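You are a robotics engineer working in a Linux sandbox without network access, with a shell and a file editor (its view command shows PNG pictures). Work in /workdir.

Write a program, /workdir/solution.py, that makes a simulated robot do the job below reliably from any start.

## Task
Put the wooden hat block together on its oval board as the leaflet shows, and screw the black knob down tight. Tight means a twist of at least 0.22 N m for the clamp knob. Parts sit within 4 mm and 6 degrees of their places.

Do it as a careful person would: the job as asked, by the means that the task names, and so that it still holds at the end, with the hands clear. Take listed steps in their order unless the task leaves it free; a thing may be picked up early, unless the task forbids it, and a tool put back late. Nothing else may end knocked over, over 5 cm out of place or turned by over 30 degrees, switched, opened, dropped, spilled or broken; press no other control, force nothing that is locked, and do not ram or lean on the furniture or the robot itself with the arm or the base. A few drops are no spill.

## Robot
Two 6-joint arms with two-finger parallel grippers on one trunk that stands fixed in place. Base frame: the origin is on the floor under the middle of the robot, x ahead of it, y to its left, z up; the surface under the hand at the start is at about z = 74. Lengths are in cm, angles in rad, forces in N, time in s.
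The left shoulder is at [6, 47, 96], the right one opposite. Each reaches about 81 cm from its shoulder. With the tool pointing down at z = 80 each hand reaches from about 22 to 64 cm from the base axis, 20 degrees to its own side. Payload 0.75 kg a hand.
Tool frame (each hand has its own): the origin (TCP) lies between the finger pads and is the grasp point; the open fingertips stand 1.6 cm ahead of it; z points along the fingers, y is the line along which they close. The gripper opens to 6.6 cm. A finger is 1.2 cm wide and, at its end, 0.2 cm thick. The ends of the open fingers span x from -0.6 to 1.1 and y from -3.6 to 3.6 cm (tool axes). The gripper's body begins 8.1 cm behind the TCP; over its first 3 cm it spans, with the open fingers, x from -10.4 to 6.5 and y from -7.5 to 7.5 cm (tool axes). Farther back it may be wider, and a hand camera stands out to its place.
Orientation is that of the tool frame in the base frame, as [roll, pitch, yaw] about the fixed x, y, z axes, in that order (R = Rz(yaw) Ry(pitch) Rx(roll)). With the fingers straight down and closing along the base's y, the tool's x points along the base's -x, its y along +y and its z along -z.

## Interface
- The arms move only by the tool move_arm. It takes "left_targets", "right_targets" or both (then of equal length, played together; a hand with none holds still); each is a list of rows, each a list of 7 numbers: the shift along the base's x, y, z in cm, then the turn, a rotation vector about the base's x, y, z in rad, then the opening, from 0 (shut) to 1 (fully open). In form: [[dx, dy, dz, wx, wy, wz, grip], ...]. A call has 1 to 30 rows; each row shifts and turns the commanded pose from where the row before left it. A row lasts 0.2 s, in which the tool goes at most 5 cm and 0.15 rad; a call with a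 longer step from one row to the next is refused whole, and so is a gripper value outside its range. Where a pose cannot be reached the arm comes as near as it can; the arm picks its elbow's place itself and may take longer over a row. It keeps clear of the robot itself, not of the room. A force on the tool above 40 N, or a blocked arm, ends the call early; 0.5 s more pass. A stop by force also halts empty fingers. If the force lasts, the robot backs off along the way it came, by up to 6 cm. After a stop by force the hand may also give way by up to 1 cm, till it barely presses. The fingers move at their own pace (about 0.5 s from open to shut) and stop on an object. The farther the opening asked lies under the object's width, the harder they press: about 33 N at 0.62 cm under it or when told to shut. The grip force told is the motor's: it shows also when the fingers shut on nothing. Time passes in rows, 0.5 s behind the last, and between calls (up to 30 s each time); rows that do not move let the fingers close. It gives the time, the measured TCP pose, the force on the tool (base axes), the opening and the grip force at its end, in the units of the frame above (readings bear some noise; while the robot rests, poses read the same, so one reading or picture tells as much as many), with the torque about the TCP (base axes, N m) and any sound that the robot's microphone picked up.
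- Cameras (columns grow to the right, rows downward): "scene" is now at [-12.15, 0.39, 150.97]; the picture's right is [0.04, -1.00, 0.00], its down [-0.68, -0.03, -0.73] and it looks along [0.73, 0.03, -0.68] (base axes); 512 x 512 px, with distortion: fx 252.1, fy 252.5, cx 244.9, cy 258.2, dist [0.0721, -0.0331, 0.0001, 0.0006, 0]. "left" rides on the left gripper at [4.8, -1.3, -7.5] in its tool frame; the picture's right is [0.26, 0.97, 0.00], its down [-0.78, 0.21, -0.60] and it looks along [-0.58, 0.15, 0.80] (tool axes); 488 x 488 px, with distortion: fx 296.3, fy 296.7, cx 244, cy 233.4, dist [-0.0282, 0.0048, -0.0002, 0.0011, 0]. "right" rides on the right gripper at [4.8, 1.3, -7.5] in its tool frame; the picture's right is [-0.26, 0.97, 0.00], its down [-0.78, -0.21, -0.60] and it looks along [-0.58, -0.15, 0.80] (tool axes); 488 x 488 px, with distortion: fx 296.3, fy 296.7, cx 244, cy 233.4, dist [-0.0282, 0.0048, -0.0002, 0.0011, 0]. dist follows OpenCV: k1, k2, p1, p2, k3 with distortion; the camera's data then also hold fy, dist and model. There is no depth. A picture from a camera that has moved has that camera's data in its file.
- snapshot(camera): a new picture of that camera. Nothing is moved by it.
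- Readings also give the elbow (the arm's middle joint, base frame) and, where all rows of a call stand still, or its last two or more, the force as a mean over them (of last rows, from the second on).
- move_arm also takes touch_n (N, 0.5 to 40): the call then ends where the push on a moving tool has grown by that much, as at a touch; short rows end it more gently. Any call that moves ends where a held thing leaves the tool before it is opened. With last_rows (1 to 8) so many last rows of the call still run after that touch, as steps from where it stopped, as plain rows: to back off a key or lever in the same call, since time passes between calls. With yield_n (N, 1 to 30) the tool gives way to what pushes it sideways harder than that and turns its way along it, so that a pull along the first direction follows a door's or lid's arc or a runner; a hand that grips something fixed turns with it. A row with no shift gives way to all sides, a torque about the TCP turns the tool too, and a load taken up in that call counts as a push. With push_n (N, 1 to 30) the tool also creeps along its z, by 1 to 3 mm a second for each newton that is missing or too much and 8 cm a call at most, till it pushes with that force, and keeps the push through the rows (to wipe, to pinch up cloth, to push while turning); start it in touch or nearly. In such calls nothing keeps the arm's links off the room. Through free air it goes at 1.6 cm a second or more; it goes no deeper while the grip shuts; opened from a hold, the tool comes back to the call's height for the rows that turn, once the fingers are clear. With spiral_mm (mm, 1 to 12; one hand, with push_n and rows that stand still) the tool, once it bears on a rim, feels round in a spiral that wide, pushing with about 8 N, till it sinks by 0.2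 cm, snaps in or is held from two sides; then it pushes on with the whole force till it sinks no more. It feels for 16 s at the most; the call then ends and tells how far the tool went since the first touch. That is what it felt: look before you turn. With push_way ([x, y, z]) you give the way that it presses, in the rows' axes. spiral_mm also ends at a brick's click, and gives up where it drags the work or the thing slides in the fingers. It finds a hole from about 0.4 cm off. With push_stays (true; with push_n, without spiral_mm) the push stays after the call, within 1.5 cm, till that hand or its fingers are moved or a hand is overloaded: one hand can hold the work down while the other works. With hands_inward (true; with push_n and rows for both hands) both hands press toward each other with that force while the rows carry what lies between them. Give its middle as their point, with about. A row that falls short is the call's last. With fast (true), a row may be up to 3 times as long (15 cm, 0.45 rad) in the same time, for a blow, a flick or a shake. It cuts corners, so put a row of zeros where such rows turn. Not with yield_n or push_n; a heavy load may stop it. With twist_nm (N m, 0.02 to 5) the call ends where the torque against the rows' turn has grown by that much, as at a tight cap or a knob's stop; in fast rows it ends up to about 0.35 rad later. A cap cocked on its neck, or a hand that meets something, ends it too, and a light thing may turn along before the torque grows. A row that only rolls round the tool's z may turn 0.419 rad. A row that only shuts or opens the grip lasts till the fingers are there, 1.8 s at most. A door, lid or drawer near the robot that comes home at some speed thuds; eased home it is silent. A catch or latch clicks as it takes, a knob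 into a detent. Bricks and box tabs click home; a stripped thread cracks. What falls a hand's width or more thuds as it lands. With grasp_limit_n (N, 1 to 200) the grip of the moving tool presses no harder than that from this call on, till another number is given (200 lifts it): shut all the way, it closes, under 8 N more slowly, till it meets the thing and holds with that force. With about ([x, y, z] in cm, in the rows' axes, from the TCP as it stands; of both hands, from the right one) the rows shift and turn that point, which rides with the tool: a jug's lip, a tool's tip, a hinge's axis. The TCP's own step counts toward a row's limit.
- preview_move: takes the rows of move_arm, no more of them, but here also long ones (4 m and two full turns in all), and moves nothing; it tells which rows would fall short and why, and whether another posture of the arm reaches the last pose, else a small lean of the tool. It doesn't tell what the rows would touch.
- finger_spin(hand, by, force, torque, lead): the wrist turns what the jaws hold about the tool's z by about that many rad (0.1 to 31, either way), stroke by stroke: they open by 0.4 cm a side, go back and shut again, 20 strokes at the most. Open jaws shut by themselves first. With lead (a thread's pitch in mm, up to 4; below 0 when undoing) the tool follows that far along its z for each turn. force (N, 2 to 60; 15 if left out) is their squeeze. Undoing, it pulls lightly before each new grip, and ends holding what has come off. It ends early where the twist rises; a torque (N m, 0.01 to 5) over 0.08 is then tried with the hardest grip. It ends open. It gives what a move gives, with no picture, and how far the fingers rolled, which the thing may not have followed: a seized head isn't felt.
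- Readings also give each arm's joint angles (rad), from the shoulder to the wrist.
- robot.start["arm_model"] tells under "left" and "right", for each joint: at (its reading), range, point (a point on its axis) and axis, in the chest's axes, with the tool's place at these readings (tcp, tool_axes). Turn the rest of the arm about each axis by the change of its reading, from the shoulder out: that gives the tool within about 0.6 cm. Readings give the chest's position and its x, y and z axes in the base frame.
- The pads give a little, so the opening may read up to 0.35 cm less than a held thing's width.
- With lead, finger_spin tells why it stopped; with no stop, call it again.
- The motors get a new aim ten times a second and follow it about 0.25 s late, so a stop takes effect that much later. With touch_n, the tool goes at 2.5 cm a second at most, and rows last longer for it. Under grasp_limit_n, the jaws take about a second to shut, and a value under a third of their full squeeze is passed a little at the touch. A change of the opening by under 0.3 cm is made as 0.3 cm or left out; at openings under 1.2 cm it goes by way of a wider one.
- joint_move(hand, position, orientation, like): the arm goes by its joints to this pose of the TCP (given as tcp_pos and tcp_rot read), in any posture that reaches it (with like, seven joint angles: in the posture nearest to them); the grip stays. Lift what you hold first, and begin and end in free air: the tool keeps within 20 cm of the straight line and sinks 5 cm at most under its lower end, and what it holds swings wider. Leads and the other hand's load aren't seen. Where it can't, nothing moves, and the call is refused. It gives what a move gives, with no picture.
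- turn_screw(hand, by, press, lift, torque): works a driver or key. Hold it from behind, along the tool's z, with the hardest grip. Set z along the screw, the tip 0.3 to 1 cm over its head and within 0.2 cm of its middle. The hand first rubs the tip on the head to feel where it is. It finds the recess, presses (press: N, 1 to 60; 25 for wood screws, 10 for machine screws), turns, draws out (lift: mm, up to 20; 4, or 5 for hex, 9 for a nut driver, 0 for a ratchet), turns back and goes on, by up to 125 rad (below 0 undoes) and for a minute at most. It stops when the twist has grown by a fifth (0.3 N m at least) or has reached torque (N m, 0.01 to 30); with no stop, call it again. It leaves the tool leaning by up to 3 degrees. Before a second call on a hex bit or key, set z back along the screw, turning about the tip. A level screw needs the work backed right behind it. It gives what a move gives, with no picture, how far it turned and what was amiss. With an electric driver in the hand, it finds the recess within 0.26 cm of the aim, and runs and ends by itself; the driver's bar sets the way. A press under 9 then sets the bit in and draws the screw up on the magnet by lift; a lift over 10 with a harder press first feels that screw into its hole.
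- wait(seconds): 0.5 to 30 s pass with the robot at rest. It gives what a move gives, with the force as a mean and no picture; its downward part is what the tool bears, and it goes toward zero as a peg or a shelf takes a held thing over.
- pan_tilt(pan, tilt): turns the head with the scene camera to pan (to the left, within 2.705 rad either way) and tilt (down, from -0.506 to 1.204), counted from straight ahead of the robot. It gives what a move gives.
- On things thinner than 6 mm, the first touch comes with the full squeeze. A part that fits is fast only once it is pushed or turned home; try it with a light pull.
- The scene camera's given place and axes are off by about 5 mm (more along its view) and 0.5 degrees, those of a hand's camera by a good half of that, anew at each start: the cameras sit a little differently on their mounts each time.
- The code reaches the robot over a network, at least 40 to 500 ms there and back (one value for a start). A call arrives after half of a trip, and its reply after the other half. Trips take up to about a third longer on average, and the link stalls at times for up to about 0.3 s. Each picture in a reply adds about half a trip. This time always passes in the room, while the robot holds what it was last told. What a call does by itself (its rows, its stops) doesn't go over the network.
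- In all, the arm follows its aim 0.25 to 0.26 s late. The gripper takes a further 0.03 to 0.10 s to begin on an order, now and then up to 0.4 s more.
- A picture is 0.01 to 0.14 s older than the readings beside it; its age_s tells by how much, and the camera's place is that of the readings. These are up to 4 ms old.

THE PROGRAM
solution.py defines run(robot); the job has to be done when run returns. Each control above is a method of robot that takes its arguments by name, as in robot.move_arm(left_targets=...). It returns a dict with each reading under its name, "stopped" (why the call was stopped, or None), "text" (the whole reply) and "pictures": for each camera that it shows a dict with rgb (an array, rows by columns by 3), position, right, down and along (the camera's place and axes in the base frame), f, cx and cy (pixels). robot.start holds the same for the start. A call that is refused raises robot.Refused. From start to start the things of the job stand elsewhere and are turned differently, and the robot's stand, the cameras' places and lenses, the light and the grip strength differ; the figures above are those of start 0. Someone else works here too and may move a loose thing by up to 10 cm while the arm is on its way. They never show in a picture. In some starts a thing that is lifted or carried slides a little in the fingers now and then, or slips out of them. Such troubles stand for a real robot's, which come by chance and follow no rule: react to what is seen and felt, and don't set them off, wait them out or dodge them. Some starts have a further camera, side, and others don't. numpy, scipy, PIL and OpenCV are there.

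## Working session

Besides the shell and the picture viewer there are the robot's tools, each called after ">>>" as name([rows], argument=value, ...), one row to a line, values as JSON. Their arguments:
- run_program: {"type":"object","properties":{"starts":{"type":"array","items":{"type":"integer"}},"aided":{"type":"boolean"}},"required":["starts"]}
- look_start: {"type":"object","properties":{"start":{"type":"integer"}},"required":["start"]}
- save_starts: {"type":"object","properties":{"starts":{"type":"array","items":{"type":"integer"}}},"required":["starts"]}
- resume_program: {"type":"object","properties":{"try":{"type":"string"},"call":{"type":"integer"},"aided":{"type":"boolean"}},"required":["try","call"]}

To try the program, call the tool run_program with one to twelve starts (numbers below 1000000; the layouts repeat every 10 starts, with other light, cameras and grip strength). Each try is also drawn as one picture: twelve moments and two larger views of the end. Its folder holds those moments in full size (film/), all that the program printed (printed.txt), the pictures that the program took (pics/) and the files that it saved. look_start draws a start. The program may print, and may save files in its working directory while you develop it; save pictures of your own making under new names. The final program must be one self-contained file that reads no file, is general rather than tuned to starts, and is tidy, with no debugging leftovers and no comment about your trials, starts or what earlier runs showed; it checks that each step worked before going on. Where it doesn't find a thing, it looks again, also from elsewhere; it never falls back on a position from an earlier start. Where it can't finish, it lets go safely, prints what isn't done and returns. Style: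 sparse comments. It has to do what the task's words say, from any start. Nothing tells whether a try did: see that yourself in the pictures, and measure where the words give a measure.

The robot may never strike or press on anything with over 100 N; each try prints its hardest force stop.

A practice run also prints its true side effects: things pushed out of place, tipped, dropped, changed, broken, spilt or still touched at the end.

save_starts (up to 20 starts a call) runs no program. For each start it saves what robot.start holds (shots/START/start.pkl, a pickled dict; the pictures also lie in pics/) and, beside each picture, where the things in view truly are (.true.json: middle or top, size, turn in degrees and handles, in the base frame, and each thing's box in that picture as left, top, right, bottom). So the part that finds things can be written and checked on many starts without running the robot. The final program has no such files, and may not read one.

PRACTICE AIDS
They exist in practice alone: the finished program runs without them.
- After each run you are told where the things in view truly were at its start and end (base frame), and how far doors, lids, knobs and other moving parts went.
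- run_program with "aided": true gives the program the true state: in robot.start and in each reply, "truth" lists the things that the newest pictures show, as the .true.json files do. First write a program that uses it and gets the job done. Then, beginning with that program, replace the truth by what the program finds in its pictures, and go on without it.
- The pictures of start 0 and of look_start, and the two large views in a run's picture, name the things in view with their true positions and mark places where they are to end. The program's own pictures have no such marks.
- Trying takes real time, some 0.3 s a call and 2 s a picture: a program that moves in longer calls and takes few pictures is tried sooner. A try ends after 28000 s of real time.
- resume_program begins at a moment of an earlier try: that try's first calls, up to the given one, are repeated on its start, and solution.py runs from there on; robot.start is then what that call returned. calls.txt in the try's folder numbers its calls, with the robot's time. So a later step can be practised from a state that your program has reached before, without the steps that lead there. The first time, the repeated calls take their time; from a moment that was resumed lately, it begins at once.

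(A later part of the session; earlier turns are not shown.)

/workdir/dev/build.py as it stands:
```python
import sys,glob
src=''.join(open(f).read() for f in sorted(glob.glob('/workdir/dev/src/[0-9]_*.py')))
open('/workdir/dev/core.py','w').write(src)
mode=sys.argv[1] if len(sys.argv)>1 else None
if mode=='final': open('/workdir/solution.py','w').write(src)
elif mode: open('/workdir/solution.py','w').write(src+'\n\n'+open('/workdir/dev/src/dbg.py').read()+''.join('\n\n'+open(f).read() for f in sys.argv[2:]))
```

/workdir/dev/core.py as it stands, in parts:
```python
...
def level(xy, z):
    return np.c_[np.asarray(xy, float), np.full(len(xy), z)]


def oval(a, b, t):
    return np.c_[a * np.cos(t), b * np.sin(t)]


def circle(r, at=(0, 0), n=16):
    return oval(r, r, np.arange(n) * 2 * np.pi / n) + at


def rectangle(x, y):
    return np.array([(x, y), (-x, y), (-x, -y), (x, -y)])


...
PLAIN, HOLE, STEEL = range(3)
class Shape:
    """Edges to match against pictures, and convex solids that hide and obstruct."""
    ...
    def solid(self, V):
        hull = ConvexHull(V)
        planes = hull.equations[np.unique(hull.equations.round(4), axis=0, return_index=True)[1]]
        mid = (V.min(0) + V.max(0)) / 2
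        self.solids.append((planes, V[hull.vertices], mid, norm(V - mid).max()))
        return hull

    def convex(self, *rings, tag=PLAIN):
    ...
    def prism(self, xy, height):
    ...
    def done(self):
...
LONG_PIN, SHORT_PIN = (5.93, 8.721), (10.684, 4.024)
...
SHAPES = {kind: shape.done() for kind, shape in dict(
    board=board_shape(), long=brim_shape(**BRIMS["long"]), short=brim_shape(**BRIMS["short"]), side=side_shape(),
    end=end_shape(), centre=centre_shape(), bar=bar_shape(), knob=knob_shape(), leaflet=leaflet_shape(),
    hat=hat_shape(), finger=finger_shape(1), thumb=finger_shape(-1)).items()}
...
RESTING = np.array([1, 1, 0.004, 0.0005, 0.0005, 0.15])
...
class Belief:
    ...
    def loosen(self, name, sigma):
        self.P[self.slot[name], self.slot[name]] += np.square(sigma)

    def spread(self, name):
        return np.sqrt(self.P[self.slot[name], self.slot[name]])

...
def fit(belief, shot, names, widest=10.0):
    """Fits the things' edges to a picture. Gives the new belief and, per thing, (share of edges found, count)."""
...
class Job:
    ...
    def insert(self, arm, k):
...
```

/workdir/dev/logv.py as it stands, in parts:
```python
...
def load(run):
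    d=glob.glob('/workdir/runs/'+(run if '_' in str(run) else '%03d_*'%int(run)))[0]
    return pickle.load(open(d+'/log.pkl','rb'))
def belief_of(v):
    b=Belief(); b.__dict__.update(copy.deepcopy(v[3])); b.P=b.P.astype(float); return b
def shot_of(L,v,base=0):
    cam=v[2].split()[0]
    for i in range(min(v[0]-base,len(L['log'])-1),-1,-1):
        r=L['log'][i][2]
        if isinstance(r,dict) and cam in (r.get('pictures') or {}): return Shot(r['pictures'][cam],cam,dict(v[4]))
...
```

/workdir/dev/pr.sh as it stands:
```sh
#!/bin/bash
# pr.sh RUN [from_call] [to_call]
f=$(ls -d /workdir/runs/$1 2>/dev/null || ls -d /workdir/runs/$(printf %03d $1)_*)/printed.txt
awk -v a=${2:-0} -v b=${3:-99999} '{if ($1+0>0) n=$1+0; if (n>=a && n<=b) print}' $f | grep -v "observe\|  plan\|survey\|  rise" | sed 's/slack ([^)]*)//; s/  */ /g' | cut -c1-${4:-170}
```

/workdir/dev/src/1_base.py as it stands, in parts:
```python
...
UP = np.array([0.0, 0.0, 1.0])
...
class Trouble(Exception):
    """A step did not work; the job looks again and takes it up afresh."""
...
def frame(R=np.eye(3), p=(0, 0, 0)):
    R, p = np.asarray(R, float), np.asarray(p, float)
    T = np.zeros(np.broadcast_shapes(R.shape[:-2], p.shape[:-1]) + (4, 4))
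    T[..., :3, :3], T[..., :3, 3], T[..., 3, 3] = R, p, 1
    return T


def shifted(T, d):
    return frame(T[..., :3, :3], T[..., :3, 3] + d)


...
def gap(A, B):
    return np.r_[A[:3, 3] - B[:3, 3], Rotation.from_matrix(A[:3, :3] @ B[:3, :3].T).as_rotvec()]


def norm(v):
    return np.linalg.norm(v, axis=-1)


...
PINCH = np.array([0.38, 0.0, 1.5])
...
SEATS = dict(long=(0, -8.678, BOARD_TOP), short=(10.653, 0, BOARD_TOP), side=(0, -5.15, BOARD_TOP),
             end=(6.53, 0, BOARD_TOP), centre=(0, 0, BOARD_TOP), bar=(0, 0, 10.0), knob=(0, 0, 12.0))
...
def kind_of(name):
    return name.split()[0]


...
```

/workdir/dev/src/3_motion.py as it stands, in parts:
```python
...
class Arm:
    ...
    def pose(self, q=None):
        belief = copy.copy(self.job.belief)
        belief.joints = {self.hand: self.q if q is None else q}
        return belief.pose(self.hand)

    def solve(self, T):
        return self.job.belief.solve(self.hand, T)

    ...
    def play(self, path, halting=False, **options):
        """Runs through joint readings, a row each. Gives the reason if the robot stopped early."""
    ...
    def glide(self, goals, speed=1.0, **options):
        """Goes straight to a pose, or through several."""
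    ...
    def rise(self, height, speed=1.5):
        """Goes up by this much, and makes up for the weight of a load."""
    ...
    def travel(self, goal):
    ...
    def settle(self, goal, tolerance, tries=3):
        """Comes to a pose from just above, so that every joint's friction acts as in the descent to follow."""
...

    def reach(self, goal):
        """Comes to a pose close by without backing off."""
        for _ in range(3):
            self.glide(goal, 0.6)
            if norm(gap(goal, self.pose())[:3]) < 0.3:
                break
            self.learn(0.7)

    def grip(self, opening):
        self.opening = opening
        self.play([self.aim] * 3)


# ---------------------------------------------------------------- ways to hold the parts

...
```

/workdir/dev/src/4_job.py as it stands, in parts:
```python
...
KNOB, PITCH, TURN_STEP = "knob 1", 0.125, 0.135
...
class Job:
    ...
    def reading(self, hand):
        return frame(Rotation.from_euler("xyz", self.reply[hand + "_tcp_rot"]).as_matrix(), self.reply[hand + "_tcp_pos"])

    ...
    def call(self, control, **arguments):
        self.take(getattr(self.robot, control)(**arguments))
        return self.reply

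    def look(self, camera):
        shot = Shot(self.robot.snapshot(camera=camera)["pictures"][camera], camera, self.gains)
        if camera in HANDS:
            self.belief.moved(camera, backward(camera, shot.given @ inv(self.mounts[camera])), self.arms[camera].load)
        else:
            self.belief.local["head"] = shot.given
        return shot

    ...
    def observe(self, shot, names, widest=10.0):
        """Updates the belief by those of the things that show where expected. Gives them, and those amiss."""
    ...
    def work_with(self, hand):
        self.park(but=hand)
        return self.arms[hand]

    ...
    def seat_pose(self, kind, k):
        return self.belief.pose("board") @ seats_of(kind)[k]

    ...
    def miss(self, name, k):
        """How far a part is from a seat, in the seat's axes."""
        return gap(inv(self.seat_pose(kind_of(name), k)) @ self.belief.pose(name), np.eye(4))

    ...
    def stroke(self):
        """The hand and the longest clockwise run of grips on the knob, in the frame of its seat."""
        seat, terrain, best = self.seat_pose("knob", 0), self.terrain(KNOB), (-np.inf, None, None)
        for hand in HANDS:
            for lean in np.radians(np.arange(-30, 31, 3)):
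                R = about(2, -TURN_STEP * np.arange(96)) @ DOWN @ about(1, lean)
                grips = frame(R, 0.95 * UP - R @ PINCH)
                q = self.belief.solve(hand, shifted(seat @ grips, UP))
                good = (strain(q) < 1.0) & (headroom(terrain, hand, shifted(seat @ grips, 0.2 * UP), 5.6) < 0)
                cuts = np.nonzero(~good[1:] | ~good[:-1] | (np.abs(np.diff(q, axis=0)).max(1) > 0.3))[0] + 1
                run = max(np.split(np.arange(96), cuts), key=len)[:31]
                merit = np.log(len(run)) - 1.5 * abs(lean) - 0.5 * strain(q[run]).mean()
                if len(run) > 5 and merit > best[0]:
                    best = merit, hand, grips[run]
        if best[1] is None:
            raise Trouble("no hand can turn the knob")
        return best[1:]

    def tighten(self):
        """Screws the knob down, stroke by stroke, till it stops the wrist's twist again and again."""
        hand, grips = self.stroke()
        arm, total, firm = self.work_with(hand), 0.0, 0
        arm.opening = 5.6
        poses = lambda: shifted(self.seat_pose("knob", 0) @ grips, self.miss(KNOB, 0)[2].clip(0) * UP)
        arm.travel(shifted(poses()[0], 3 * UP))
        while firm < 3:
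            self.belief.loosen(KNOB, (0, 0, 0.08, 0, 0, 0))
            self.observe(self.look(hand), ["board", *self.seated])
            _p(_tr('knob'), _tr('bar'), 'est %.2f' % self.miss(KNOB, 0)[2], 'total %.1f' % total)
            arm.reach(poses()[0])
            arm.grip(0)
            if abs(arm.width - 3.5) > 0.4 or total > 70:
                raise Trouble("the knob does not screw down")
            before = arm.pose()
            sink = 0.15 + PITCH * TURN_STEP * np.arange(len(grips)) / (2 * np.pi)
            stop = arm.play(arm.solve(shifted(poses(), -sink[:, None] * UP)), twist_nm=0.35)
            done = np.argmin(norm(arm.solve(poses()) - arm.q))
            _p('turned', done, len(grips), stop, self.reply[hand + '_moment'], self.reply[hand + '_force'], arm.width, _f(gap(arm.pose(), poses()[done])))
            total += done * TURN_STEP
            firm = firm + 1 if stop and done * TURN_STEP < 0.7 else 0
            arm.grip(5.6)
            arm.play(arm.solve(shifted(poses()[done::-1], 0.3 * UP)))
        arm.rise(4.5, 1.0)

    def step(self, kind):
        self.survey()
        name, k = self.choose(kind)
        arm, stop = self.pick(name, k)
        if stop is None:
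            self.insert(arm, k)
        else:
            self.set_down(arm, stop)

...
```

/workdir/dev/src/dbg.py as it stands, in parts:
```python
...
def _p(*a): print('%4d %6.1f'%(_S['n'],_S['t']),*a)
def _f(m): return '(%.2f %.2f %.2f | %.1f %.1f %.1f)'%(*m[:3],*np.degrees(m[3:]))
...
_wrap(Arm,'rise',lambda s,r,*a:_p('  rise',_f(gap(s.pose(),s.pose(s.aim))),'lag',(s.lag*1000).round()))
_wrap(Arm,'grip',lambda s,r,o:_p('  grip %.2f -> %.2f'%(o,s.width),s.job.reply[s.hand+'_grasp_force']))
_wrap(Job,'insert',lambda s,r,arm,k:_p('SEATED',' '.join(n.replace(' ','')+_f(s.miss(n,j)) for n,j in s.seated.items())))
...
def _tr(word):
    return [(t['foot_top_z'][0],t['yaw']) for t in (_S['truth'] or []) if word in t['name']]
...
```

>>> resume_program(try="022_start0", call=433, aided=true)

```text
start 0: the program ran to its end; ended at 1184 s after 99 calls; force stops 0; side effects: none; picture: runs/024_start0/film.png
truly, at the start (base frame, cm): block board middle [46.6, 10.0, 80.8], turned 170.0 degrees; long brim piece middle [31.6, 38.8, 75.1], turned -90.0 degrees; long brim piece middle [31.0, -21.0, 75.1], turned -87.0 degrees; short brim piece middle [43.1, 38.8, 75.1], turned -174.0 degrees; short brim piece middle [41.2, -19.4, 75.1], turned -177.0 degrees; crown side piece middle [62.1, 47.4, 78.6], turned -94.0 degrees; crown side piece middle [51.6, -20.9, 78.6], turned -75.0 degrees; crown end piece middle [53.5, 31.6, 78.2], turned -132.0 degrees; crown end piece middle [62.4, -12.1, 78.2], turned -25.0 degrees; centre block middle [41.4, -41.5, 78.2], turned 80.0 degrees; dark crease bar middle [49.3, 59.5, 75.0], turned -165.0 degrees; clamp knob middle [44.9, 51.2, 75.0], turned 27.0 degrees
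truly, at the end (base frame, cm): block board middle [46.4, 10.1, 80.8], turned 170.0 degrees; long brim piece middle [47.9, 18.8, 76.9], turned 170.0 degrees; long brim piece middle [44.9, 1.5, 76.9], turned -10.0 degrees; short brim piece middle [35.9, 12.0, 76.9], turned 170.0 degrees; short brim piece middle [56.9, 8.3, 76.9], turned -10.0 degrees; crown side piece middle [47.2, 15.3, 80.4], turned 170.0 degrees; crown side piece middle [45.6, 5.0, 80.4], turned -10.0 degrees; crown end piece middle [52.9, 8.8, 80.0], turned -10.0 degrees; crown end piece middle [39.9, 11.1, 80.0], turned 172.0 degrees; centre block middle [46.5, 10.0, 80.0], turned -10.0 degrees; dark crease bar middle [46.4, 10.2, 85.2], turned 170.0 degrees; clamp knob middle [46.4, 10.1, 87.4], turned 4.0 degrees; leaflet middle [79.2, 10.1, 87.3], turned -89.0 degrees
de2:1.00/89 end1:1.00/8 bar1:0.88/115 knob1:0.86/161 
 504 1111.9 [(86.6, -43.0)] [(84.2, 171.0)] est 0.57 total 17.3
 505 1113.8   glide (0.10 -0.05 0.00 | -0.1 -0.2 -0.2) F [3.6, -2.7, 1.1]
 506 1115.3   grip 0.00 -> 3.40 33.5
 508 1123.9 turned 30 31 None [-0.01, -0.02, 0.09] [2.2, -0.8, -1.4] 3.45 (0.14 0.20 -0.11 | 0.8 2.8 0.2)
 509 1125.4   grip 5.60 -> 5.55 0.0
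 512 1133.2   observe left  long2:1.00/23 long1:1.00/35 short2:1.00/8 short1:1.00/13 side1:0.98/71 side2:1.00/90 end1:1.00/6 bar1:0.84/111 knob1:0.85/161 
 512 1133.2 [(86.5, 85.0)] [(84.2, 171.0)] est 0.50 total 21.3
 513 1135.0   glide (0.03 0.11 0.01 | 0.3 -0.0 -0.0) F [-1.2, 2.0, 0.2]
 514 1136.6   grip 0.00 -> 3.44 33.3
 515 1144.1 NOTE move_arm stopped in row 30 (left hand): the torque grew by the amount asked; the commanded pose is now the me []
 515 1144.1 turned 27 31 stopped in row 30 (left hand): the torque grew by the amount asked; the commanded pose is now the measured one [0.07, 0.0, -0.08] [4.0, -3.7, 0.8] 3.46 (0.06 0.04 -0.09 | 0.3 2.8 -2.2)
 516 1145.4   grip 5.60 -> 5.56 0.0
 518 1151.8   observe left  long2:1.00/15 long1:1.00/32 short1:1.00/12 side1:1.00/66 side2:0.99/90 end1:1.00/6 bar1:0.87/110 knob1:0.85/165 
 518 1151.8 [(86.4, -125.0)] [(84.2, 171.0)] est 0.41 total 25.0
 519 1153.7   glide (-0.18 0.02 -0.44 | 0.3 2.5 -0.2) F [-4.1, 4.1, 0.1]
 520 1155.0   glide (-0.10 0.13 -1.06 | 0.6 1.9 -0.2) F [8.3, -8.2, 1.3]
 521 1156.4   glide (-0.05 0.22 -0.60 | 0.8 1.0 0.3) F [7.0, -6.7, -1.4]
 522 1157.8   grip 0.00 -> 3.44 33.5
 524 1168.7 turned 30 31 None [-0.14, -0.29, 0.01] [4.3, -4.1, -10.7] 3.44 (-0.31 0.12 -0.55 | -0.2 -0.8 0.1)
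 525 1170.2   grip 5.60 -> 5.62 0.0
 528 1178.0   observe left  long2:1.00/33 long1:1.00/41 short2:1.00/15 short1:1.00/11 side1:0.95/66 side2:1.00/90 end1:1.00/11 bar1:0.96/118 knob1:0.87/140 
 528 1178.0 [(86.4, 4.0)] [(84.2, 170.0)] est 0.37 total 29.0
 529 1179.9   glide (0.10 -0.09 1.32 | -0.2 -0.6 -0.3) F [6.0, -4.8, -2.5]
 530 1181.2   glide (0.01 -0.16 1.29 | -0.3 -0.4 -0.2) F [6.8, -7.5, -0.3]
 531 1182.5   glide (0.03 -0.12 1.21 | -0.4 -0.5 -0.3) F [4.7, -4.3, 1.4]
 532 1183.9   grip 0.00 -> 0.00 25.9
Traceback (most recent call last):
  File "solution.py", line 1636, in run
    try: _main(_Rec(robot))
  File "solution.py", line 1653, in _main
    job.tighten()
  File "solution.py", line 1516, in tighten
    raise Trouble("the knob does not screw down")
<run_path>.Trouble: the knob does not screw down

 532 1183.9 END real 301 cpu 5
```

```bash
cd /workdir; dev/pr.sh 24 447 9999 190 | grep -v " grip \| glide " | head -70
```

```text
 447 974.8 settle 2 (0.02 -0.04 -0.18 | 0.2 0.2 0.2) lag [ 0. -12. -22. 1. 13. 5.]
 448 974.8 held knob 1 w 3.44 in hand (0.00 0.02 0.01 | -0.5 0.2 -0.0) miss (0.04 0.13 2.23 | 0.3 0.3 0.2)
 451 985.6 settle 3 (-0.01 0.07 0.00 | -0.2 -0.0 0.1) lag [ 2. -17. -15. -1. 9. 9.]
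 452 985.6 held knob 1 w 3.44 in hand (0.01 0.01 -0.01 | -0.3 0.2 0.2) miss (0.03 0.01 2.37 | 0.5 0.4 -0.1)
 454 988.7 held knob 1 w 3.44 in hand (0.00 0.00 0.01 | -0.4 0.2 -0.3) miss (-0.03 0.00 0.81 | 0.6 0.4 0.2)
 454 988.7 [(86.9, -133.0)]
 460 1007.5 [(86.9, -133.0)] [(84.2, 171.0)] est 0.90 total 0.0
 464 1019.5 turned 30 31 None [-0.25, -0.2, 0.0] [3.6, -2.9, -4.8] 3.44 (-0.07 -0.03 -0.02 | -0.2 -0.4 0.1)
 468 1028.8 [(86.9, -6.0)] [(84.2, 171.0)] est 0.83 total 4.1
 471 1035.5 NOTE move_arm stopped in row 11 (left hand): the torque grew by the amount asked; the commanded pose is now the me []
 471 1035.5 turned 8 31 stopped in row 11 (left hand): the torque grew by the amount asked; the commanded pose is now the measured one [-0.11, -0.06, -0.07] [2.2, -2.3, 2.1] 3.44 (-0.00 0.03
 474 1039.5 [(86.8, -67.0)] [(84.2, 171.0)] est 0.81 total 5.1
 480 1053.5 turned 30 31 None [-0.19, 0.0, 0.05] [1.9, -1.2, 0.4] 3.46 (0.09 0.14 -0.00 | 0.4 2.5 0.1)
 484 1062.7 [(86.8, 58.0)] [(84.2, 171.0)] est 0.72 total 9.2
 490 1078.8 turned 30 31 None [0.03, 0.07, 0.09] [9.4, -8.8, 0.0] 3.44 (0.01 -0.03 -0.20 | 0.5 2.7 0.1)
 494 1088.3 [(86.7, -172.0)] [(84.2, 171.0)] est 0.66 total 13.2
 500 1102.7 turned 30 31 None [0.15, 0.32, 0.06] [7.6, -6.0, 6.2] 3.46 (0.12 0.19 0.22 | 0.5 2.5 0.2)
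 504 1111.9 [(86.6, -43.0)] [(84.2, 171.0)] est 0.57 total 17.3
 508 1123.9 turned 30 31 None [-0.01, -0.02, 0.09] [2.2, -0.8, -1.4] 3.45 (0.14 0.20 -0.11 | 0.8 2.8 0.2)
 512 1133.2 [(86.5, 85.0)] [(84.2, 171.0)] est 0.50 total 21.3
 515 1144.1 NOTE move_arm stopped in row 30 (left hand): the torque grew by the amount asked; the commanded pose is now the me []
 515 1144.1 turned 27 31 stopped in row 30 (left hand): the torque grew by the amount asked; the commanded pose is now the measured one [0.07, 0.0, -0.08] [4.0, -3.7, 0.8] 3.46 (0.06 0.04 -0
 518 1151.8 [(86.4, -125.0)] [(84.2, 171.0)] est 0.41 total 25.0
 524 1168.7 turned 30 31 None [-0.14, -0.29, 0.01] [4.3, -4.1, -10.7] 3.44 (-0.31 0.12 -0.55 | -0.2 -0.8 0.1)
 528 1178.0 [(86.4, 4.0)] [(84.2, 170.0)] est 0.37 total 29.0
Traceback (most recent call last):
 File "solution.py", line 1636, in run
 try: _main(_Rec(robot))
 File "solution.py", line 1653, in _main
 job.tighten()
 File "solution.py", line 1516, in tighten
 raise Trouble("the knob does not screw down")
<run_path>.Trouble: the knob does not screw down

 532 1183.9 END real 301 cpu 5
```

```bash
cd /workdir; cat > /tmp/a.py <<'E'
import sys; sys.path.insert(0,'/workdir/dev')
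from logv import *
import core
def board(z0,z1,pin,rod):
    xy = oval(15.2, 13.7, np.arange(96) * np.pi / 48)
    s=Shape().prism(xy,z1-z0)
    for e in s.edges: e[:,2]+=z0; e[:,5]+=z0
    s.solid(np.r_[level(xy[::2], z0), level(xy[::2], z1)])
    for at in np.r_[rectangle(*LONG_PIN), rectangle(*SHORT_PIN)]:
        s.convex(level(circle(0.375, at), z1), level(circle(0.375, at), pin - 0.22), level(circle(0.26, at), pin), tag=STEEL)
    return s.convex(level(circle(0.385), z1), level(circle(0.375), rod - 0.08), level(circle(0.29), rod), tag=STEEL).done()
data=[]
for run in ('022_start0','022_start1'):
    L=load(run); data+=[(L,v) for v in L['views'] if v[0]<28 and v[1]=='observe' and 'scene' not in v[2]]
print(len(data))
for var in [(0,1.6,3.2,13.5),(0,1.8,3.4,13.5),(0,1.8,3.2,13.5),(0.2,1.8,3.4,13.5),(0.2,1.8,3.4,13.7),(0,1.7,3.3,13.5),(0,1.8,3.4,13.7),(0,1.6,3.2,13.3)]:
    core.SHAPES['board']=board(*var); out=[]
    for L,v in data:
        b=belief_of(v); sh=shot_of(L,v); b.loosen('board',[.5,.5,.5,.02,.02,.02])
        b,s=fit(b,sh,['board']); b,s=fit(b,sh,['board'],3); c=sh.contours['board']; out.append((c['trust'][c['tag']==PLAIN].mean(),c['trust'][c['tag']==STEEL].mean()))
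    print(var,np.mean(out,0).round(3))
E
python /tmp/a.py
```

```text
15
(0, 1.6, 3.2, 13.5) [0.675 0.674]
(0, 1.8, 3.4, 13.5) [0.572 0.677]
(0, 1.8, 3.2, 13.5) [0.563 0.666]
(0.2, 1.8, 3.4, 13.5) [0.674 0.684]
(0.2, 1.8, 3.4, 13.7) [0.675 0.685]
(0, 1.7, 3.3, 13.5) [0.617 0.67 ]
(0, 1.8, 3.4, 13.7) [0.575 0.681]
(0, 1.6, 3.2, 13.3) [0.675 0.673]
```

```bash
cd /workdir; cat > /tmp/a.py <<'E'
import sys; sys.path.insert(0,'/workdir/dev')
from logv import *
out={}
for run in ('022_start0','022_start1'):
    L=load(run)
    for v in L['views']:
        if v[1]!='observe' or 'scene' in v[2]: continue
        b=belief_of(v); names=[n for n in b.local if b.carrier[n]=='board']
        if not names or v[0]%2: continue
        sh=shot_of(L,v)
        for n in names: b.loosen(n,[.05,.05,.3,0,0,0])
        b.loosen('board',[.1,.1,.1,.003,.003,.003])
        b,s=fit(b,sh,['board']+names)
        for n in names:
            if b.spread(n)[2]<0.06 and s.get('board',(0,0))[1]>30: out.setdefault(kind_of(n),[]).append(b.local[n][2,3]-SEATS[kind_of(n)][2])
for k,v in out.items(): print(k,len(v),np.median(v).round(3),np.std(v).round(3))
E
python /tmp/a.py; grep -n "BOARD_TOP\|ON_TABLE\|ROD_TOP\|PIN_TOP" dev/src/*.py | cut -c1-170
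```

```text
long 5 0.02 0.048
short 1 0.009 0.0
side 2 0.059 0.02
end 1 -0.056 0.0
dev/src/1_base.py:166:BOARD_TOP, PIN_TOP, ROD_TOP = 1.6, 3.2, 13.5
dev/src/1_base.py:176:    shape = Shape().prism(xy, BOARD_TOP)
dev/src/1_base.py:177:    shape.solid(np.r_[level(xy[::2], 0), level(xy[::2], BOARD_TOP)])
dev/src/1_base.py:179:        shape.convex(level(circle(0.375, at), BOARD_TOP), level(circle(0.375, at), PIN_TOP - 0.22),
dev/src/1_base.py:180:                     level(circle(0.26, at), PIN_TOP), tag=STEEL)
dev/src/1_base.py:181:    return shape.convex(level(circle(0.385), BOARD_TOP), level(circle(0.375), ROD_TOP - 0.08),
dev/src/1_base.py:182:                        level(circle(0.29), ROD_TOP), tag=STEEL)
dev/src/1_base.py:264:SEATS = dict(long=(0, -8.678, BOARD_TOP), short=(10.653, 0, BOARD_TOP), side=(0, -5.15, BOARD_TOP),
dev/src/1_base.py:265:             end=(6.53, 0, BOARD_TOP), centre=(0, 0, BOARD_TOP), bar=(0, 0, 10.0), knob=(0, 0, 12.0))
dev/src/4_job.py:5:ON_TABLE = frame(p=TABLE * UP)
dev/src/4_job.py:94:        return [ON_TABLE]
dev/src/4_job.py:142:                for _, pose in search(self.belief, shot, name, self.table_spots(name), [ON_TABLE], 1):
dev/src/4_job.py:145:            poses = [pose for _, pose in search(self.belief, shot, "board", self.table_spots("board"), [ON_TABLE], 4)]
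dev/src/4_job.py:210:        spots = [pose[:3, 3] for _, pose in search(self.belief, shot, "board", disc(believed[:3, 3], 6, 0.8), [ON_TABLE], 1)]
```

```bash
cd /workdir; python - <<'E'
p='dev/src/4_job.py'; s=open(p).read()
a=s.index("    def tighten(self"); b=s.index("    def step(self")
s=s[:a]+'''    def tighten(self):
        """Screws the knob down, stroke by stroke. The squeeze is limited, so the fingers slip before the thread strips."""
        hand, grips = self.stroke()
        arm, squeeze, firm = self.work_with(hand), 12.0, 0
        poses = lambda above: shifted(self.seat_pose("knob", 0) @ grips, (self.miss(KNOB, 0)[2].clip(0) + above) * UP)
        for _ in range(int(60 / (len(grips) * TURN_STEP)) + 4):
            arm.opening = 5.6
            arm.travel(poses(2.5)[0])
            self.belief.loosen(KNOB, (0, 0, 0.08, 0, 0, 0))
            self.belief.loosen("board", RESTING * 0.1)
            if KNOB not in self.observe(self.look(hand), ["board", *self.seated])[0]:
                raise Trouble("the knob is not on the rod")
            _p(_tr('knob'), _tr('bar'), 'est %.2f' % self.miss(KNOB, 0)[2])
            arm.settle(poses(1.5)[0], 0.25, 2)
            arm.glide(poses(0)[0], 0.7)
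            arm.grip(0, grasp_limit_n=squeeze)
            if abs(arm.width - 3.5) > 0.4:
                raise Trouble("the grasp of the knob failed")
            for part in np.array_split(arm.solve(poses(-0.2)), len(grips) // 10):
                stop = arm.play(part, twist_nm=1.0)
                twist = -self.reading(hand)[:3, 2] @ self.reply[hand + "_moment"]
                _p('turned', len(grips), 'twist %.2f' % twist, stop, self.reply[hand + '_moment'], self.reply[hand + '_force'], arm.width, self.reply[hand + '_grasp_force'], _f(gap(arm.pose(), arm.pose(arm.aim))))
                if stop: break
            firm = firm + 1 if twist > 0.2 else 0
            squeeze += 4 * (firm > 0)
            arm.grip(5.6)
            arm.rise(2.5)
            if firm == 5:
                return

'''+s[b:]
open(p,'w').write(s)
p='dev/src/3_motion.py'; s=open(p).read()
a=s.index("    def reach(self"); b=s.index("# ---------------------------------------------------------------- ways to hold")
s=s[:a]+'''    def grip(self, opening, **options):
        self.opening = opening
        self.play([self.aim] * 3, **options)


'''+s[b:]
open(p,'w').write(s)
E
sed -i "s/_wrap(Arm,'grip',lambda s,r,o:/_wrap(Arm,'grip',lambda s,r,o,**k:/" dev/src/dbg.py; python dev/build.py dbg /tmp/xr.py
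```

```text
(no output)
```

>>> resume_program(try="022_start0", call=433, aided=true)

```text
start 0: the program ran to its end; ended at 1359 s after 147 calls; force stops 0; side effects: none; picture: runs/025_start0/film.png
truly, at the start (base frame, cm): block board middle [46.6, 10.0, 80.8], turned 170.0 degrees; long brim piece middle [31.6, 38.8, 75.1], turned -90.0 degrees; long brim piece middle [31.0, -21.0, 75.1], turned -87.0 degrees; short brim piece middle [43.1, 38.8, 75.1], turned -174.0 degrees; short brim piece middle [41.2, -19.4, 75.1], turned -177.0 degrees; crown side piece middle [62.1, 47.4, 78.6], turned -94.0 degrees; crown side piece middle [51.6, -20.9, 78.6], turned -75.0 degrees; crown end piece middle [53.5, 31.6, 78.2], turned -132.0 degrees; crown end piece middle [62.4, -12.1, 78.2], turned -25.0 degrees; centre block middle [41.4, -41.5, 78.2], turned 80.0 degrees; dark crease bar middle [49.3, 59.5, 75.0], turned -165.0 degrees; clamp knob middle [44.9, 51.2, 75.0], turned 27.0 degrees
truly, at the end (base frame, cm): block board middle [45.8, 10.7, 80.8], turned 173.0 degrees; long brim piece middle [46.7, 19.5, 76.9], turned 173.0 degrees; long brim piece middle [44.8, 2.0, 76.9], turned -7.0 degrees; short brim piece middle [35.1, 11.9, 76.9], turned 173.0 degrees; short brim piece middle [56.4, 9.5, 76.9], turned -6.0 degrees; crown side piece middle [46.3, 15.9, 80.4], turned 174.0 degrees; crown side piece middle [45.2, 5.5, 80.4], turned -6.0 degrees; crown end piece middle [52.3, 9.8, 80.0], turned -6.0 degrees; crown end piece middle [39.2, 11.3, 80.0], turned 175.0 degrees; centre block middle [45.8, 10.6, 80.0], turned -7.0 degrees; dark crease bar middle [45.8, 10.8, 85.2], turned 174.0 degrees; clamp knob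 middle [45.8, 10.7, 87.2], turned -141.0 degrees; leaflet middle [79.2, 10.1, 87.3], turned -89.0 degrees
.9   observe left  long2:1.00/47 long1:1.00/39 short2:1.00/10 short1:1.00/14 side1:0.93/68 side2:1.00/90 end1:0.92/10 end2:0.89/7 bar1:0.94/123 knob1:0.86/130 
 559 1299.9 [(86.2, -53.0)] [(84.2, 171.0)] est 0.24
 561 1307.2   settle 2 (-0.04 0.06 0.06 | 0.1 -0.1 -0.0) lag [ -8. -10. -26.   8.  -0.   6.]
 562 1308.9   glide (0.11 -0.06 0.36 | -0.2 -0.3 -0.0) F [2.4, -2.8, 2.2]
 563 1311.7   grip 0.00 -> 3.51 9.7
 564 1315.1 turned 31 twist 0.13 None [-0.13, -0.12, 0.12] [-10.3, 7.5, 1.3] 3.49 10.0 (-0.14 -0.06 0.31 | 0.5 0.0 0.4)
 565 1317.8 turned 31 twist 0.12 None [-0.09, -0.17, 0.11] [-7.8, 8.5, 0.1] 3.49 9.6 (-0.04 0.09 0.24 | 0.6 -0.6 0.8)
 566 1320.7 turned 31 twist 0.21 None [-0.12, -0.14, 0.2] [5.5, -6.3, -1.5] 3.49 10.1 (-0.16 -0.23 -0.08 | 0.1 -1.1 1.1)
 567 1322.3   grip 5.60 -> 5.59 0.0
 568 1323.8   glide (-0.12 0.06 -0.11 | 0.3 -0.7 -0.2) F [0.1, 0.0, -4.2]
 568 1323.8   rise (-0.12 0.06 -0.11 | 0.3 -0.7 -0.2) lag [ -8. -10. -26.   8.  -0.   6.]
 571 1336.0   observe left  long2:1.00/49 long1:1.00/41 short2:1.00/10 short1:1.00/24 side1:0.87/67 side2:1.00/88 end1:0.80/9 end2:0.77/10 bar1:0.93/124 knob1:0.92/129 
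 571 1336.0 [(86.2, -138.0)] [(84.2, 171.0)] est 0.20
 572 1339.9   settle 1 (-0.04 0.16 0.23 | -0.2 -0.3 -0.2) lag [ -8. -10. -26.   8.  -0.   6.]
 573 1341.6   glide (-0.05 0.18 0.43 | -0.3 -0.4 -0.1) F [1.6, -2.0, 2.2]
 574 1343.9   grip 0.00 -> 3.46 15.5
 575 1347.4 turned 31 twist 0.03 None [-0.04, 0.07, 0.03] [3.3, 1.7, 0.8] 2.73 14.4 (1.12 1.18 0.54 | 0.2 -1.2 1.2)
 576 1349.7 NOTE move_arm stopped in row 5 (left hand): the held thing left the tool; the commanded pose is now the measured o []
 576 1349.7 turned 31 twist -0.03 stopped in row 5 (left hand): the held thing left the tool; the commanded pose is now the measured one [0.04, 0.14, -0.02] [2.0, -1.7, 0.2] 0.0 25.7 (0.00 0.00 0.00 | 0.0 0.0 0.0)
 577 1351.0   grip 5.60 -> 5.58 0.1
 578 1352.6   glide (0.16 -0.70 0.54 | -0.6 -1.1 -1.0) F [1.6, -0.1, -3.8]
 578 1352.6   rise (0.16 -0.70 0.54 | -0.6 -1.1 -1.0) lag [ -8. -10. -26.   8.  -0.   6.]
 580 1358.4   observe left  long2:0.85/25 long1:0.69/42 AMISS {'bar 1', 'knob 1', 'side 2', 'side 1'}
Traceback (most recent call last):
  File "solution.py", line 1632, in run
    try: _main(_Rec(robot))
  File "solution.py", line 1649, in _main
    job.tighten()
  File "solution.py", line 1505, in tighten
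    raise Trouble("the knob is not on the rod")
<run_path>.Trouble: the knob is not on the rod

 580 1358.4 END real 465 cpu 9
```

```bash
cd /workdir; dev/pr.sh 25 455 9999 150 | grep -v " grip \| glide \| settle " | head -70
```

```text
 456 997.0 [(86.9, -132.0)] [(84.2, 171.0)] est 0.90
 461 1011.8 turned 31 twist 0.08 None [-0.15, -0.18, 0.07] [-8.5, 6.7, -0.3] 3.49 9.9 (-0.05 0.04 0.07 | 0.0 0.0 0.5)
 462 1014.6 turned 31 twist 0.07 None [-0.03, 0.27, 0.07] [2.0, -0.9, 2.7] 3.49 9.3 (-0.06 0.10 0.07 | 0.1 -0.2 0.6)
 463 1017.4 turned 31 twist 0.02 None [-0.11, -0.15, 0.01] [6.2, -5.0, -2.5] 3.49 10.0 (0.02 0.12 0.02 | 0.1 -0.2 0.5)
 468 1032.4 [(86.9, -4.0)] [(84.2, 171.0)] est 0.86
 472 1043.9 turned 31 twist 0.09 None [-0.24, -0.2, 0.07] [-6.5, 6.1, 0.1] 3.49 10.2 (-0.04 0.09 -0.04 | 0.2 0.0 0.8)
 473 1046.6 turned 31 twist 0.12 None [-0.2, -0.13, 0.11] [-6.7, 5.9, -3.5] 3.49 10.0 (-0.02 0.12 -0.05 | 0.2 -0.1 0.6)
 474 1049.3 turned 31 twist 0.02 None [-0.06, -0.17, 0.01] [7.1, -6.3, -3.8] 3.48 10.0 (0.01 0.11 -0.08 | -0.1 -0.2 0.4)
 479 1064.6 [(86.8, 125.0)] [(84.2, 171.0)] est 0.79
 483 1075.9 turned 31 twist 0.07 None [-0.01, 0.02, 0.07] [-6.0, 5.1, 0.1] 3.52 10.2 (0.04 0.15 0.30 | 0.1 -0.2 0.8)
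 484 1078.7 turned 31 twist 0.05 None [-0.01, 0.1, 0.05] [-1.8, 0.6, 1.2] 3.52 9.3 (0.03 0.05 0.25 | -0.2 -0.5 0.5)
 485 1081.5 turned 31 twist 0.02 None [0.19, 0.11, 0.03] [8.9, -7.8, 2.2] 3.52 9.8 (-0.01 0.04 0.24 | -0.2 -0.2 0.4)
 490 1096.4 [(86.7, -105.0)] [(84.2, 171.0)] est 0.71
 495 1111.2 turned 31 twist 0.04 None [-0.09, -0.1, 0.03] [-4.6, 3.5, -1.8] 3.54 8.9 (0.03 0.12 -0.13 | 0.4 -0.0 0.4)
 496 1113.9 turned 31 twist 0.05 None [-0.15, -0.07, 0.04] [-6.1, 6.4, 0.2] 3.54 10.2 (0.04 0.07 -0.16 | 0.3 -0.3 0.2)
 497 1116.7 turned 31 twist 0.06 None [-0.05, -0.22, 0.05] [7.2, -8.1, 0.1] 3.54 10.1 (-0.01 0.06 -0.19 | 0.3 -0.2 0.3)
 502 1132.0 [(86.6, 24.0)] [(84.2, 171.0)] est 0.62
 506 1143.4 turned 31 twist 0.02 None [0.01, -0.04, 0.02] [-5.3, 4.7, -0.9] 3.52 9.6 (0.03 0.16 0.14 | 0.2 -0.4 0.4)
 507 1146.1 turned 31 twist 0.04 None [-0.09, -0.18, 0.03] [-3.2, 3.8, 0.8] 3.51 10.3 (0.04 0.07 0.11 | 0.2 -0.4 0.0)
 508 1149.0 turned 31 twist 0.05 None [0.16, 0.06, 0.06] [8.0, -8.2, 1.4] 3.51 9.4 (-0.01 0.05 0.09 | 0.2 -0.3 0.1)
 513 1163.9 [(86.5, 151.0)] [(84.2, 171.0)] est 0.54
 517 1175.1 turned 31 twist 0.08 None [-0.21, -0.22, 0.06] [-7.6, 7.1, -0.5] 3.48 9.6 (0.02 0.11 0.12 | 0.4 -0.1 0.4)
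 518 1177.8 turned 31 twist 0.04 None [-0.24, -0.03, 0.02] [-6.7, 5.9, 0.2] 3.48 9.0 (0.03 0.03 0.09 | 0.4 -0.2 0.2)
 519 1180.7 turned 31 twist 0.04 None [0.08, 0.0, 0.05] [7.9, -7.9, -1.7] 3.48 9.9 (-0.03 0.03 0.06 | 0.0 -0.5 -0.1)
 524 1196.0 [(86.5, -80.0)] [(84.2, 171.0)] est 0.46
 529 1210.7 turned 31 twist 0.08 None [-0.25, -0.21, 0.06] [-7.8, 6.3, -0.2] 3.49 10.0 (0.01 0.07 0.15 | 0.4 -0.0 0.4)
 530 1213.5 turned 31 twist 0.08 None [-0.05, -0.11, 0.07] [-7.1, 6.1, -0.3] 3.49 10.1 (0.01 0.08 0.11 | 0.4 -0.4 0.3)
 531 1216.8 turned 31 twist 0.04 None [-0.11, -0.23, 0.03] [-0.6, 1.2, -4.9] 3.49 9.9 (-0.02 0.04 0.08 | 0.4 -0.5 -0.2)
 536 1232.0 [(86.4, 50.0)] [(84.2, 171.0)] est 0.38
 541 1246.9 turned 31 twist 0.03 None [-0.29, -0.13, 0.01] [-7.2, 6.1, 0.9] 3.49 9.8 (-0.06 0.02 0.14 | 0.4 0.0 0.3)
 542 1249.6 turned 31 twist 0.07 None [-0.24, 0.03, 0.06] [-3.6, 4.5, 2.8] 3.51 9.9 (-0.07 0.11 0.09 | 0.8 -0.3 0.2)
 543 1252.3 turned 31 twist -0.01 None [-0.1, -0.25, -0.02] [1.7, -2.3, -3.1] 3.51 9.9 (0.01 0.13 0.05 | 0.3 -0.8 0.2)
 548 1267.7 [(86.3, 179.0)] [(84.2, 171.0)] est 0.30
 552 1279.1 turned 31 twist 0.09 None [-0.3, -0.19, 0.07] [-6.9, 5.9, 0.9] 3.48 9.8 (-0.04 0.08 0.27 | 0.1 -0.3 0.4)
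 553 1281.9 turned 31 twist 0.08 None [-0.28, 0.02, 0.06] [-6.4, 6.6, 0.0] 3.48 9.2 (-0.05 0.09 0.24 | 0.5 -0.4 0.1)
 554 1284.6 turned 31 twist 0.04 None [0.22, 0.17, 0.06] [8.4, -9.1, 1.5] 3.48 9.4 (-0.01 0.08 0.19 | 0.2 -0.7 -0.1)
 559 1299.9 [(86.2, -53.0)] [(84.2, 171.0)] est 0.24
 564 1315.1 turned 31 twist 0.13 None [-0.13, -0.12, 0.12] [-10.3, 7.5, 1.3] 3.49 10.0 (-0.14 -0.06 0.31 | 0.5 0.0 0.4)
 565 1317.8 turned 31 twist 0.12 None [-0.09, -0.17, 0.11] [-7.8, 8.5, 0.1] 3.49 9.6 (-0.04 0.09 0.24 | 0.6 -0.6 0.8)
 566 1320.7 turned 31 twist 0.21 None [-0.12, -0.14, 0.2] [5.5, -6.3, -1.5] 3.49 10.1 (-0.16 -0.23 -0.08 | 0.1 -1.1 1.1)
 571 1336.0 [(86.2, -138.0)] [(84.2, 171.0)] est 0.20
 575 1347.4 turned 31 twist 0.03 None [-0.04, 0.07, 0.03] [3.3, 1.7, 0.8] 2.73 14.4 (1.12 1.18 0.54 | 0.2 -1.2 1.2)
 576 1349.7 NOTE move_arm stopped in row 5 (left hand): the held thing left the tool; the commanded pose is now the measured o []
 576 1349.7 turned 31 twist -0.03 stopped in row 5 (left hand): the held thing left the tool; the commanded pose is now the measured one [0.04, 0.14, 
Traceback (most recent call last):
 File "solution.py", line 1632, in run
 try: _main(_Rec(robot))
 File "solution.py", line 1649, in _main
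 job.tighten()
 File "solution.py", line 1505, in tighten
 raise Trouble("the knob is not on the rod")
<run_path>.Trouble: the knob is not on the rod

 580 1358.4 END real 465 cpu 9
```

```bash
cd /workdir; python - <<'E'
p='dev/src/4_job.py'; s=open(p).read()
a=s.index("    def tighten(self"); b=s.index("    def step(self")
s=s[:a]+'''    def tighten(self):
        """Screws the knob down, stroke by stroke."""
        hand, grips = self.stroke()
        arm, firm = self.work_with(hand), 0
        poses = lambda above: shifted(self.seat_pose("knob", 0) @ grips, (self.miss(KNOB, 0)[2].clip(0) + above) * UP)
        arm.opening = 5.6
        arm.travel(poses(2.5)[0])
        for _ in range(int(60 / (len(grips) * TURN_STEP)) + 4):
            self.belief.loosen(KNOB, (0, 0, 0.08, 0, 0, 0))
            self.belief.loosen("board", RESTING * 0.1)
            if KNOB not in self.observe(self.look(hand), ["board", *self.seated])[0]:
                raise Trouble("the knob is not on the rod")
            _p(_tr('knob'), _tr('bar'), 'est %.2f' % self.miss(KNOB, 0)[2])
            arm.settle(poses(1.7)[0], 0.25, 2)
            arm.glide(poses(0)[0], 0.7)
            arm.grip(0)
            if abs(arm.width - 3.5) > 0.4:
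                raise Trouble("the grasp of the knob failed")
            path, rows = arm.solve(poses(-0.1)), 10 if self.miss(KNOB, 0)[2] > 0.42 else 2 if firm == 0 else 1
            for done in range(1, len(path), rows):
                stop = arm.play(path[done:done + rows])
                twist = -self.reading(hand)[:3, 2] @ self.reply[hand + "_moment"]
                _p('turned', done, 'tw %.2f' % twist, arm.width, _f(gap(arm.pose(), arm.pose(arm.aim))))
                if twist > 0.2:
                    self.call('wait', seconds=1); self.look(hand); _p('  later', self.reply[hand + "_moment"], _tr('knob'))
                    firm += 1
                if stop or twist > 0.5 or norm(gap(arm.pose(), arm.pose(arm.aim))[:2]) > 0.6 or (twist > 0.2 and firm % 4 == 0):
                    break
            arm.grip(5.6)
            arm.rise(2.5)
            if firm >= 8:
                return
            arm.play(arm.solve(poses(2.5)[done + rows - 1::-1]))

'''+s[b:]
s=s.replace("frame(R, 0.95 * UP - R @ PINCH)","frame(R, 0.65 * UP - R @ PINCH)").replace("shifted(seat @ grips, 0.2 * UP), 5.6) < 0)","shifted(seat @ grips, 0.4 * UP), 5.6) < 0)").replace("key=len)[:31]","key=len)[:41]")
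open(p,'w').write(s)
E
python dev/build.py dbg /tmp/xr.py
```

```text
(no output)
```

>>> resume_program(try="022_start0", call=433, aided=true)

```text
start 0: the program ran to its end; ended at 1319 s after 190 calls; force stops 0; side effects: none; picture: runs/026_start0/film.png
truly, at the start (base frame, cm): block board middle [46.6, 10.0, 80.8], turned 170.0 degrees; long brim piece middle [31.6, 38.8, 75.1], turned -90.0 degrees; long brim piece middle [31.0, -21.0, 75.1], turned -87.0 degrees; short brim piece middle [43.1, 38.8, 75.1], turned -174.0 degrees; short brim piece middle [41.2, -19.4, 75.1], turned -177.0 degrees; crown side piece middle [62.1, 47.4, 78.6], turned -94.0 degrees; crown side piece middle [51.6, -20.9, 78.6], turned -75.0 degrees; crown end piece middle [53.5, 31.6, 78.2], turned -132.0 degrees; crown end piece middle [62.4, -12.1, 78.2], turned -25.0 degrees; centre block middle [41.4, -41.5, 78.2], turned 80.0 degrees; dark crease bar middle [49.3, 59.5, 75.0], turned -165.0 degrees; clamp knob middle [44.9, 51.2, 75.0], turned 27.0 degrees
truly, at the end (base frame, cm): block board middle [46.6, 10.0, 80.8], turned 170.0 degrees; long brim piece middle [48.0, 18.7, 76.9], turned 170.0 degrees; long brim piece middle [45.1, 1.3, 76.9], turned -10.0 degrees; short brim piece middle [36.0, 11.8, 76.9], turned 170.0 degrees; short brim piece middle [57.1, 8.2, 76.9], turned -10.0 degrees; crown side piece middle [47.4, 15.2, 80.4], turned 170.0 degrees; crown side piece middle [45.8, 4.8, 80.4], turned -10.0 degrees; crown end piece middle [53.1, 8.7, 80.0], turned -9.0 degrees; crown end piece middle [40.1, 11.0, 80.0], turned 172.0 degrees; centre block middle [46.7, 9.9, 80.0], turned -10.0 degrees; dark crease bar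 middle [46.6, 10.0, 85.2], turned 170.0 degrees; clamp knob middle [46.6, 10.0, 87.2], turned -156.0 degrees
]
 587 1267.1 turned 5 tw 0.52 3.45 (0.05 0.54 0.17 | 0.8 0.2 3.7)
 589 1268.8   later [-0.21, -0.37, 0.46] [(86.2, -154.0)]
 590 1270.5   grip 5.60 -> 5.55 0.0
 591 1272.1   glide (-0.15 0.39 -0.47 | 1.3 0.6 0.2) F [0.7, -0.3, -5.2]
 591 1272.1   rise (-0.15 0.39 -0.47 | 1.3 0.6 0.2) lag [  2.  -7. -32.   4.  15.   9.]
 593 1274.2   observe left  long2:1.00/36 long1:1.00/40 short2:1.00/9 short1:1.00/13 side1:0.94/67 side2:1.00/89 end1:0.79/8 centre1:0.75/8 bar1:0.93/115 knob1:0.89/137 
 593 1274.2 [(86.2, -154.0)] [(84.2, 170.0)] est 0.19
 594 1278.1   settle 1 (-0.00 0.12 0.08 | 0.3 -0.1 0.2) lag [  2.  -7. -32.   4.  15.   9.]
 595 1279.9   glide (-0.03 0.17 0.12 | 0.3 -0.1 0.2) F [1.3, -0.8, 2.6]
 596 1281.4   grip 0.00 -> 3.46 32.7
 597 1282.3 turned 1 tw 0.38 3.49 (-0.05 0.20 0.13 | 0.2 0.2 2.7)
 599 1284.0   later [0.02, -0.03, 0.34] [(86.2, -154.0)]
 600 1285.8   grip 5.60 -> 5.58 0.1
 601 1287.4   glide (-0.23 0.31 -0.48 | 1.1 0.8 0.1) F [0.4, -0.2, -3.8]
 601 1287.4   rise (-0.23 0.31 -0.49 | 1.0 0.8 0.1) lag [  2.  -7. -32.   4.  15.   9.]
 603 1288.6   observe left  long2:1.00/38 long1:1.00/37 short2:1.00/8 short1:1.00/15 side1:0.93/69 side2:1.00/86 end1:0.88/8 bar1:0.95/123 knob1:0.92/142 
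 603 1288.6 [(86.2, -154.0)] [(84.2, 170.0)] est 0.17
 605 1295.8   settle 2 (-0.09 0.05 0.26 | -0.2 -0.4 -0.2) lag [ -0.  -7. -35.   5.  11.  11.]
 606 1297.5   glide (0.06 0.01 0.13 | -0.2 -0.4 -0.2) F [1.5, -1.3, 2.1]
 607 1299.0   grip 0.00 -> 3.46 32.9
 608 1300.0 turned 1 tw 0.41 3.48 (0.01 0.07 0.05 | -0.0 -0.3 2.4)
 610 1301.9   later [-0.05, -0.13, 0.34] [(86.2, -155.0)]
 611 1303.1 turned 2 tw 0.26 3.45 (0.00 0.08 0.03 | 0.0 -0.3 1.4)
 613 1304.8   later [0.07, -0.09, 0.22] [(86.2, -155.0)]
 614 1306.1 turned 3 tw 0.48 3.44 (-0.04 0.14 0.02 | 0.1 -0.1 3.1)
 616 1307.8   later [-0.11, -0.31, 0.41] [(86.2, -156.0)]
 617 1309.2 turned 4 tw 0.43 3.45 (-0.02 0.12 0.03 | 0.2 -0.1 2.8)
 619 1310.9   later [-0.04, 0.2, 0.29] [(86.2, -156.0)]
 620 1312.8   grip 5.60 -> 5.55 0.0
 621 1314.3   glide (-0.18 0.21 -0.26 | 0.8 0.6 -0.2) F [-0.1, -0.6, -3.8]
 621 1314.3   rise (-0.18 0.21 -0.26 | 0.8 0.6 -0.2) lag [ -0.  -7. -35.   5.  11.  11.]
 623 1319.0   observe scene board:0.85/114 long2:0.97/45 long1:0.75/64 short2:1.00/13 short1:0.86/76 side1:0.98/36 side2:0.90/39 end2:0.61/15 bar1:0.92/36 knob1:0.85/34 
 623 1319.0 survey leaflet(79.1 9.0 74.0 -92) hat(80.6 52.5 74.0 0) board(46.3 9.5 74.0 170) 
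 623 1319.0 [(86.2, -156.0)]
 623 1319.0 END real 521 cpu 7
```

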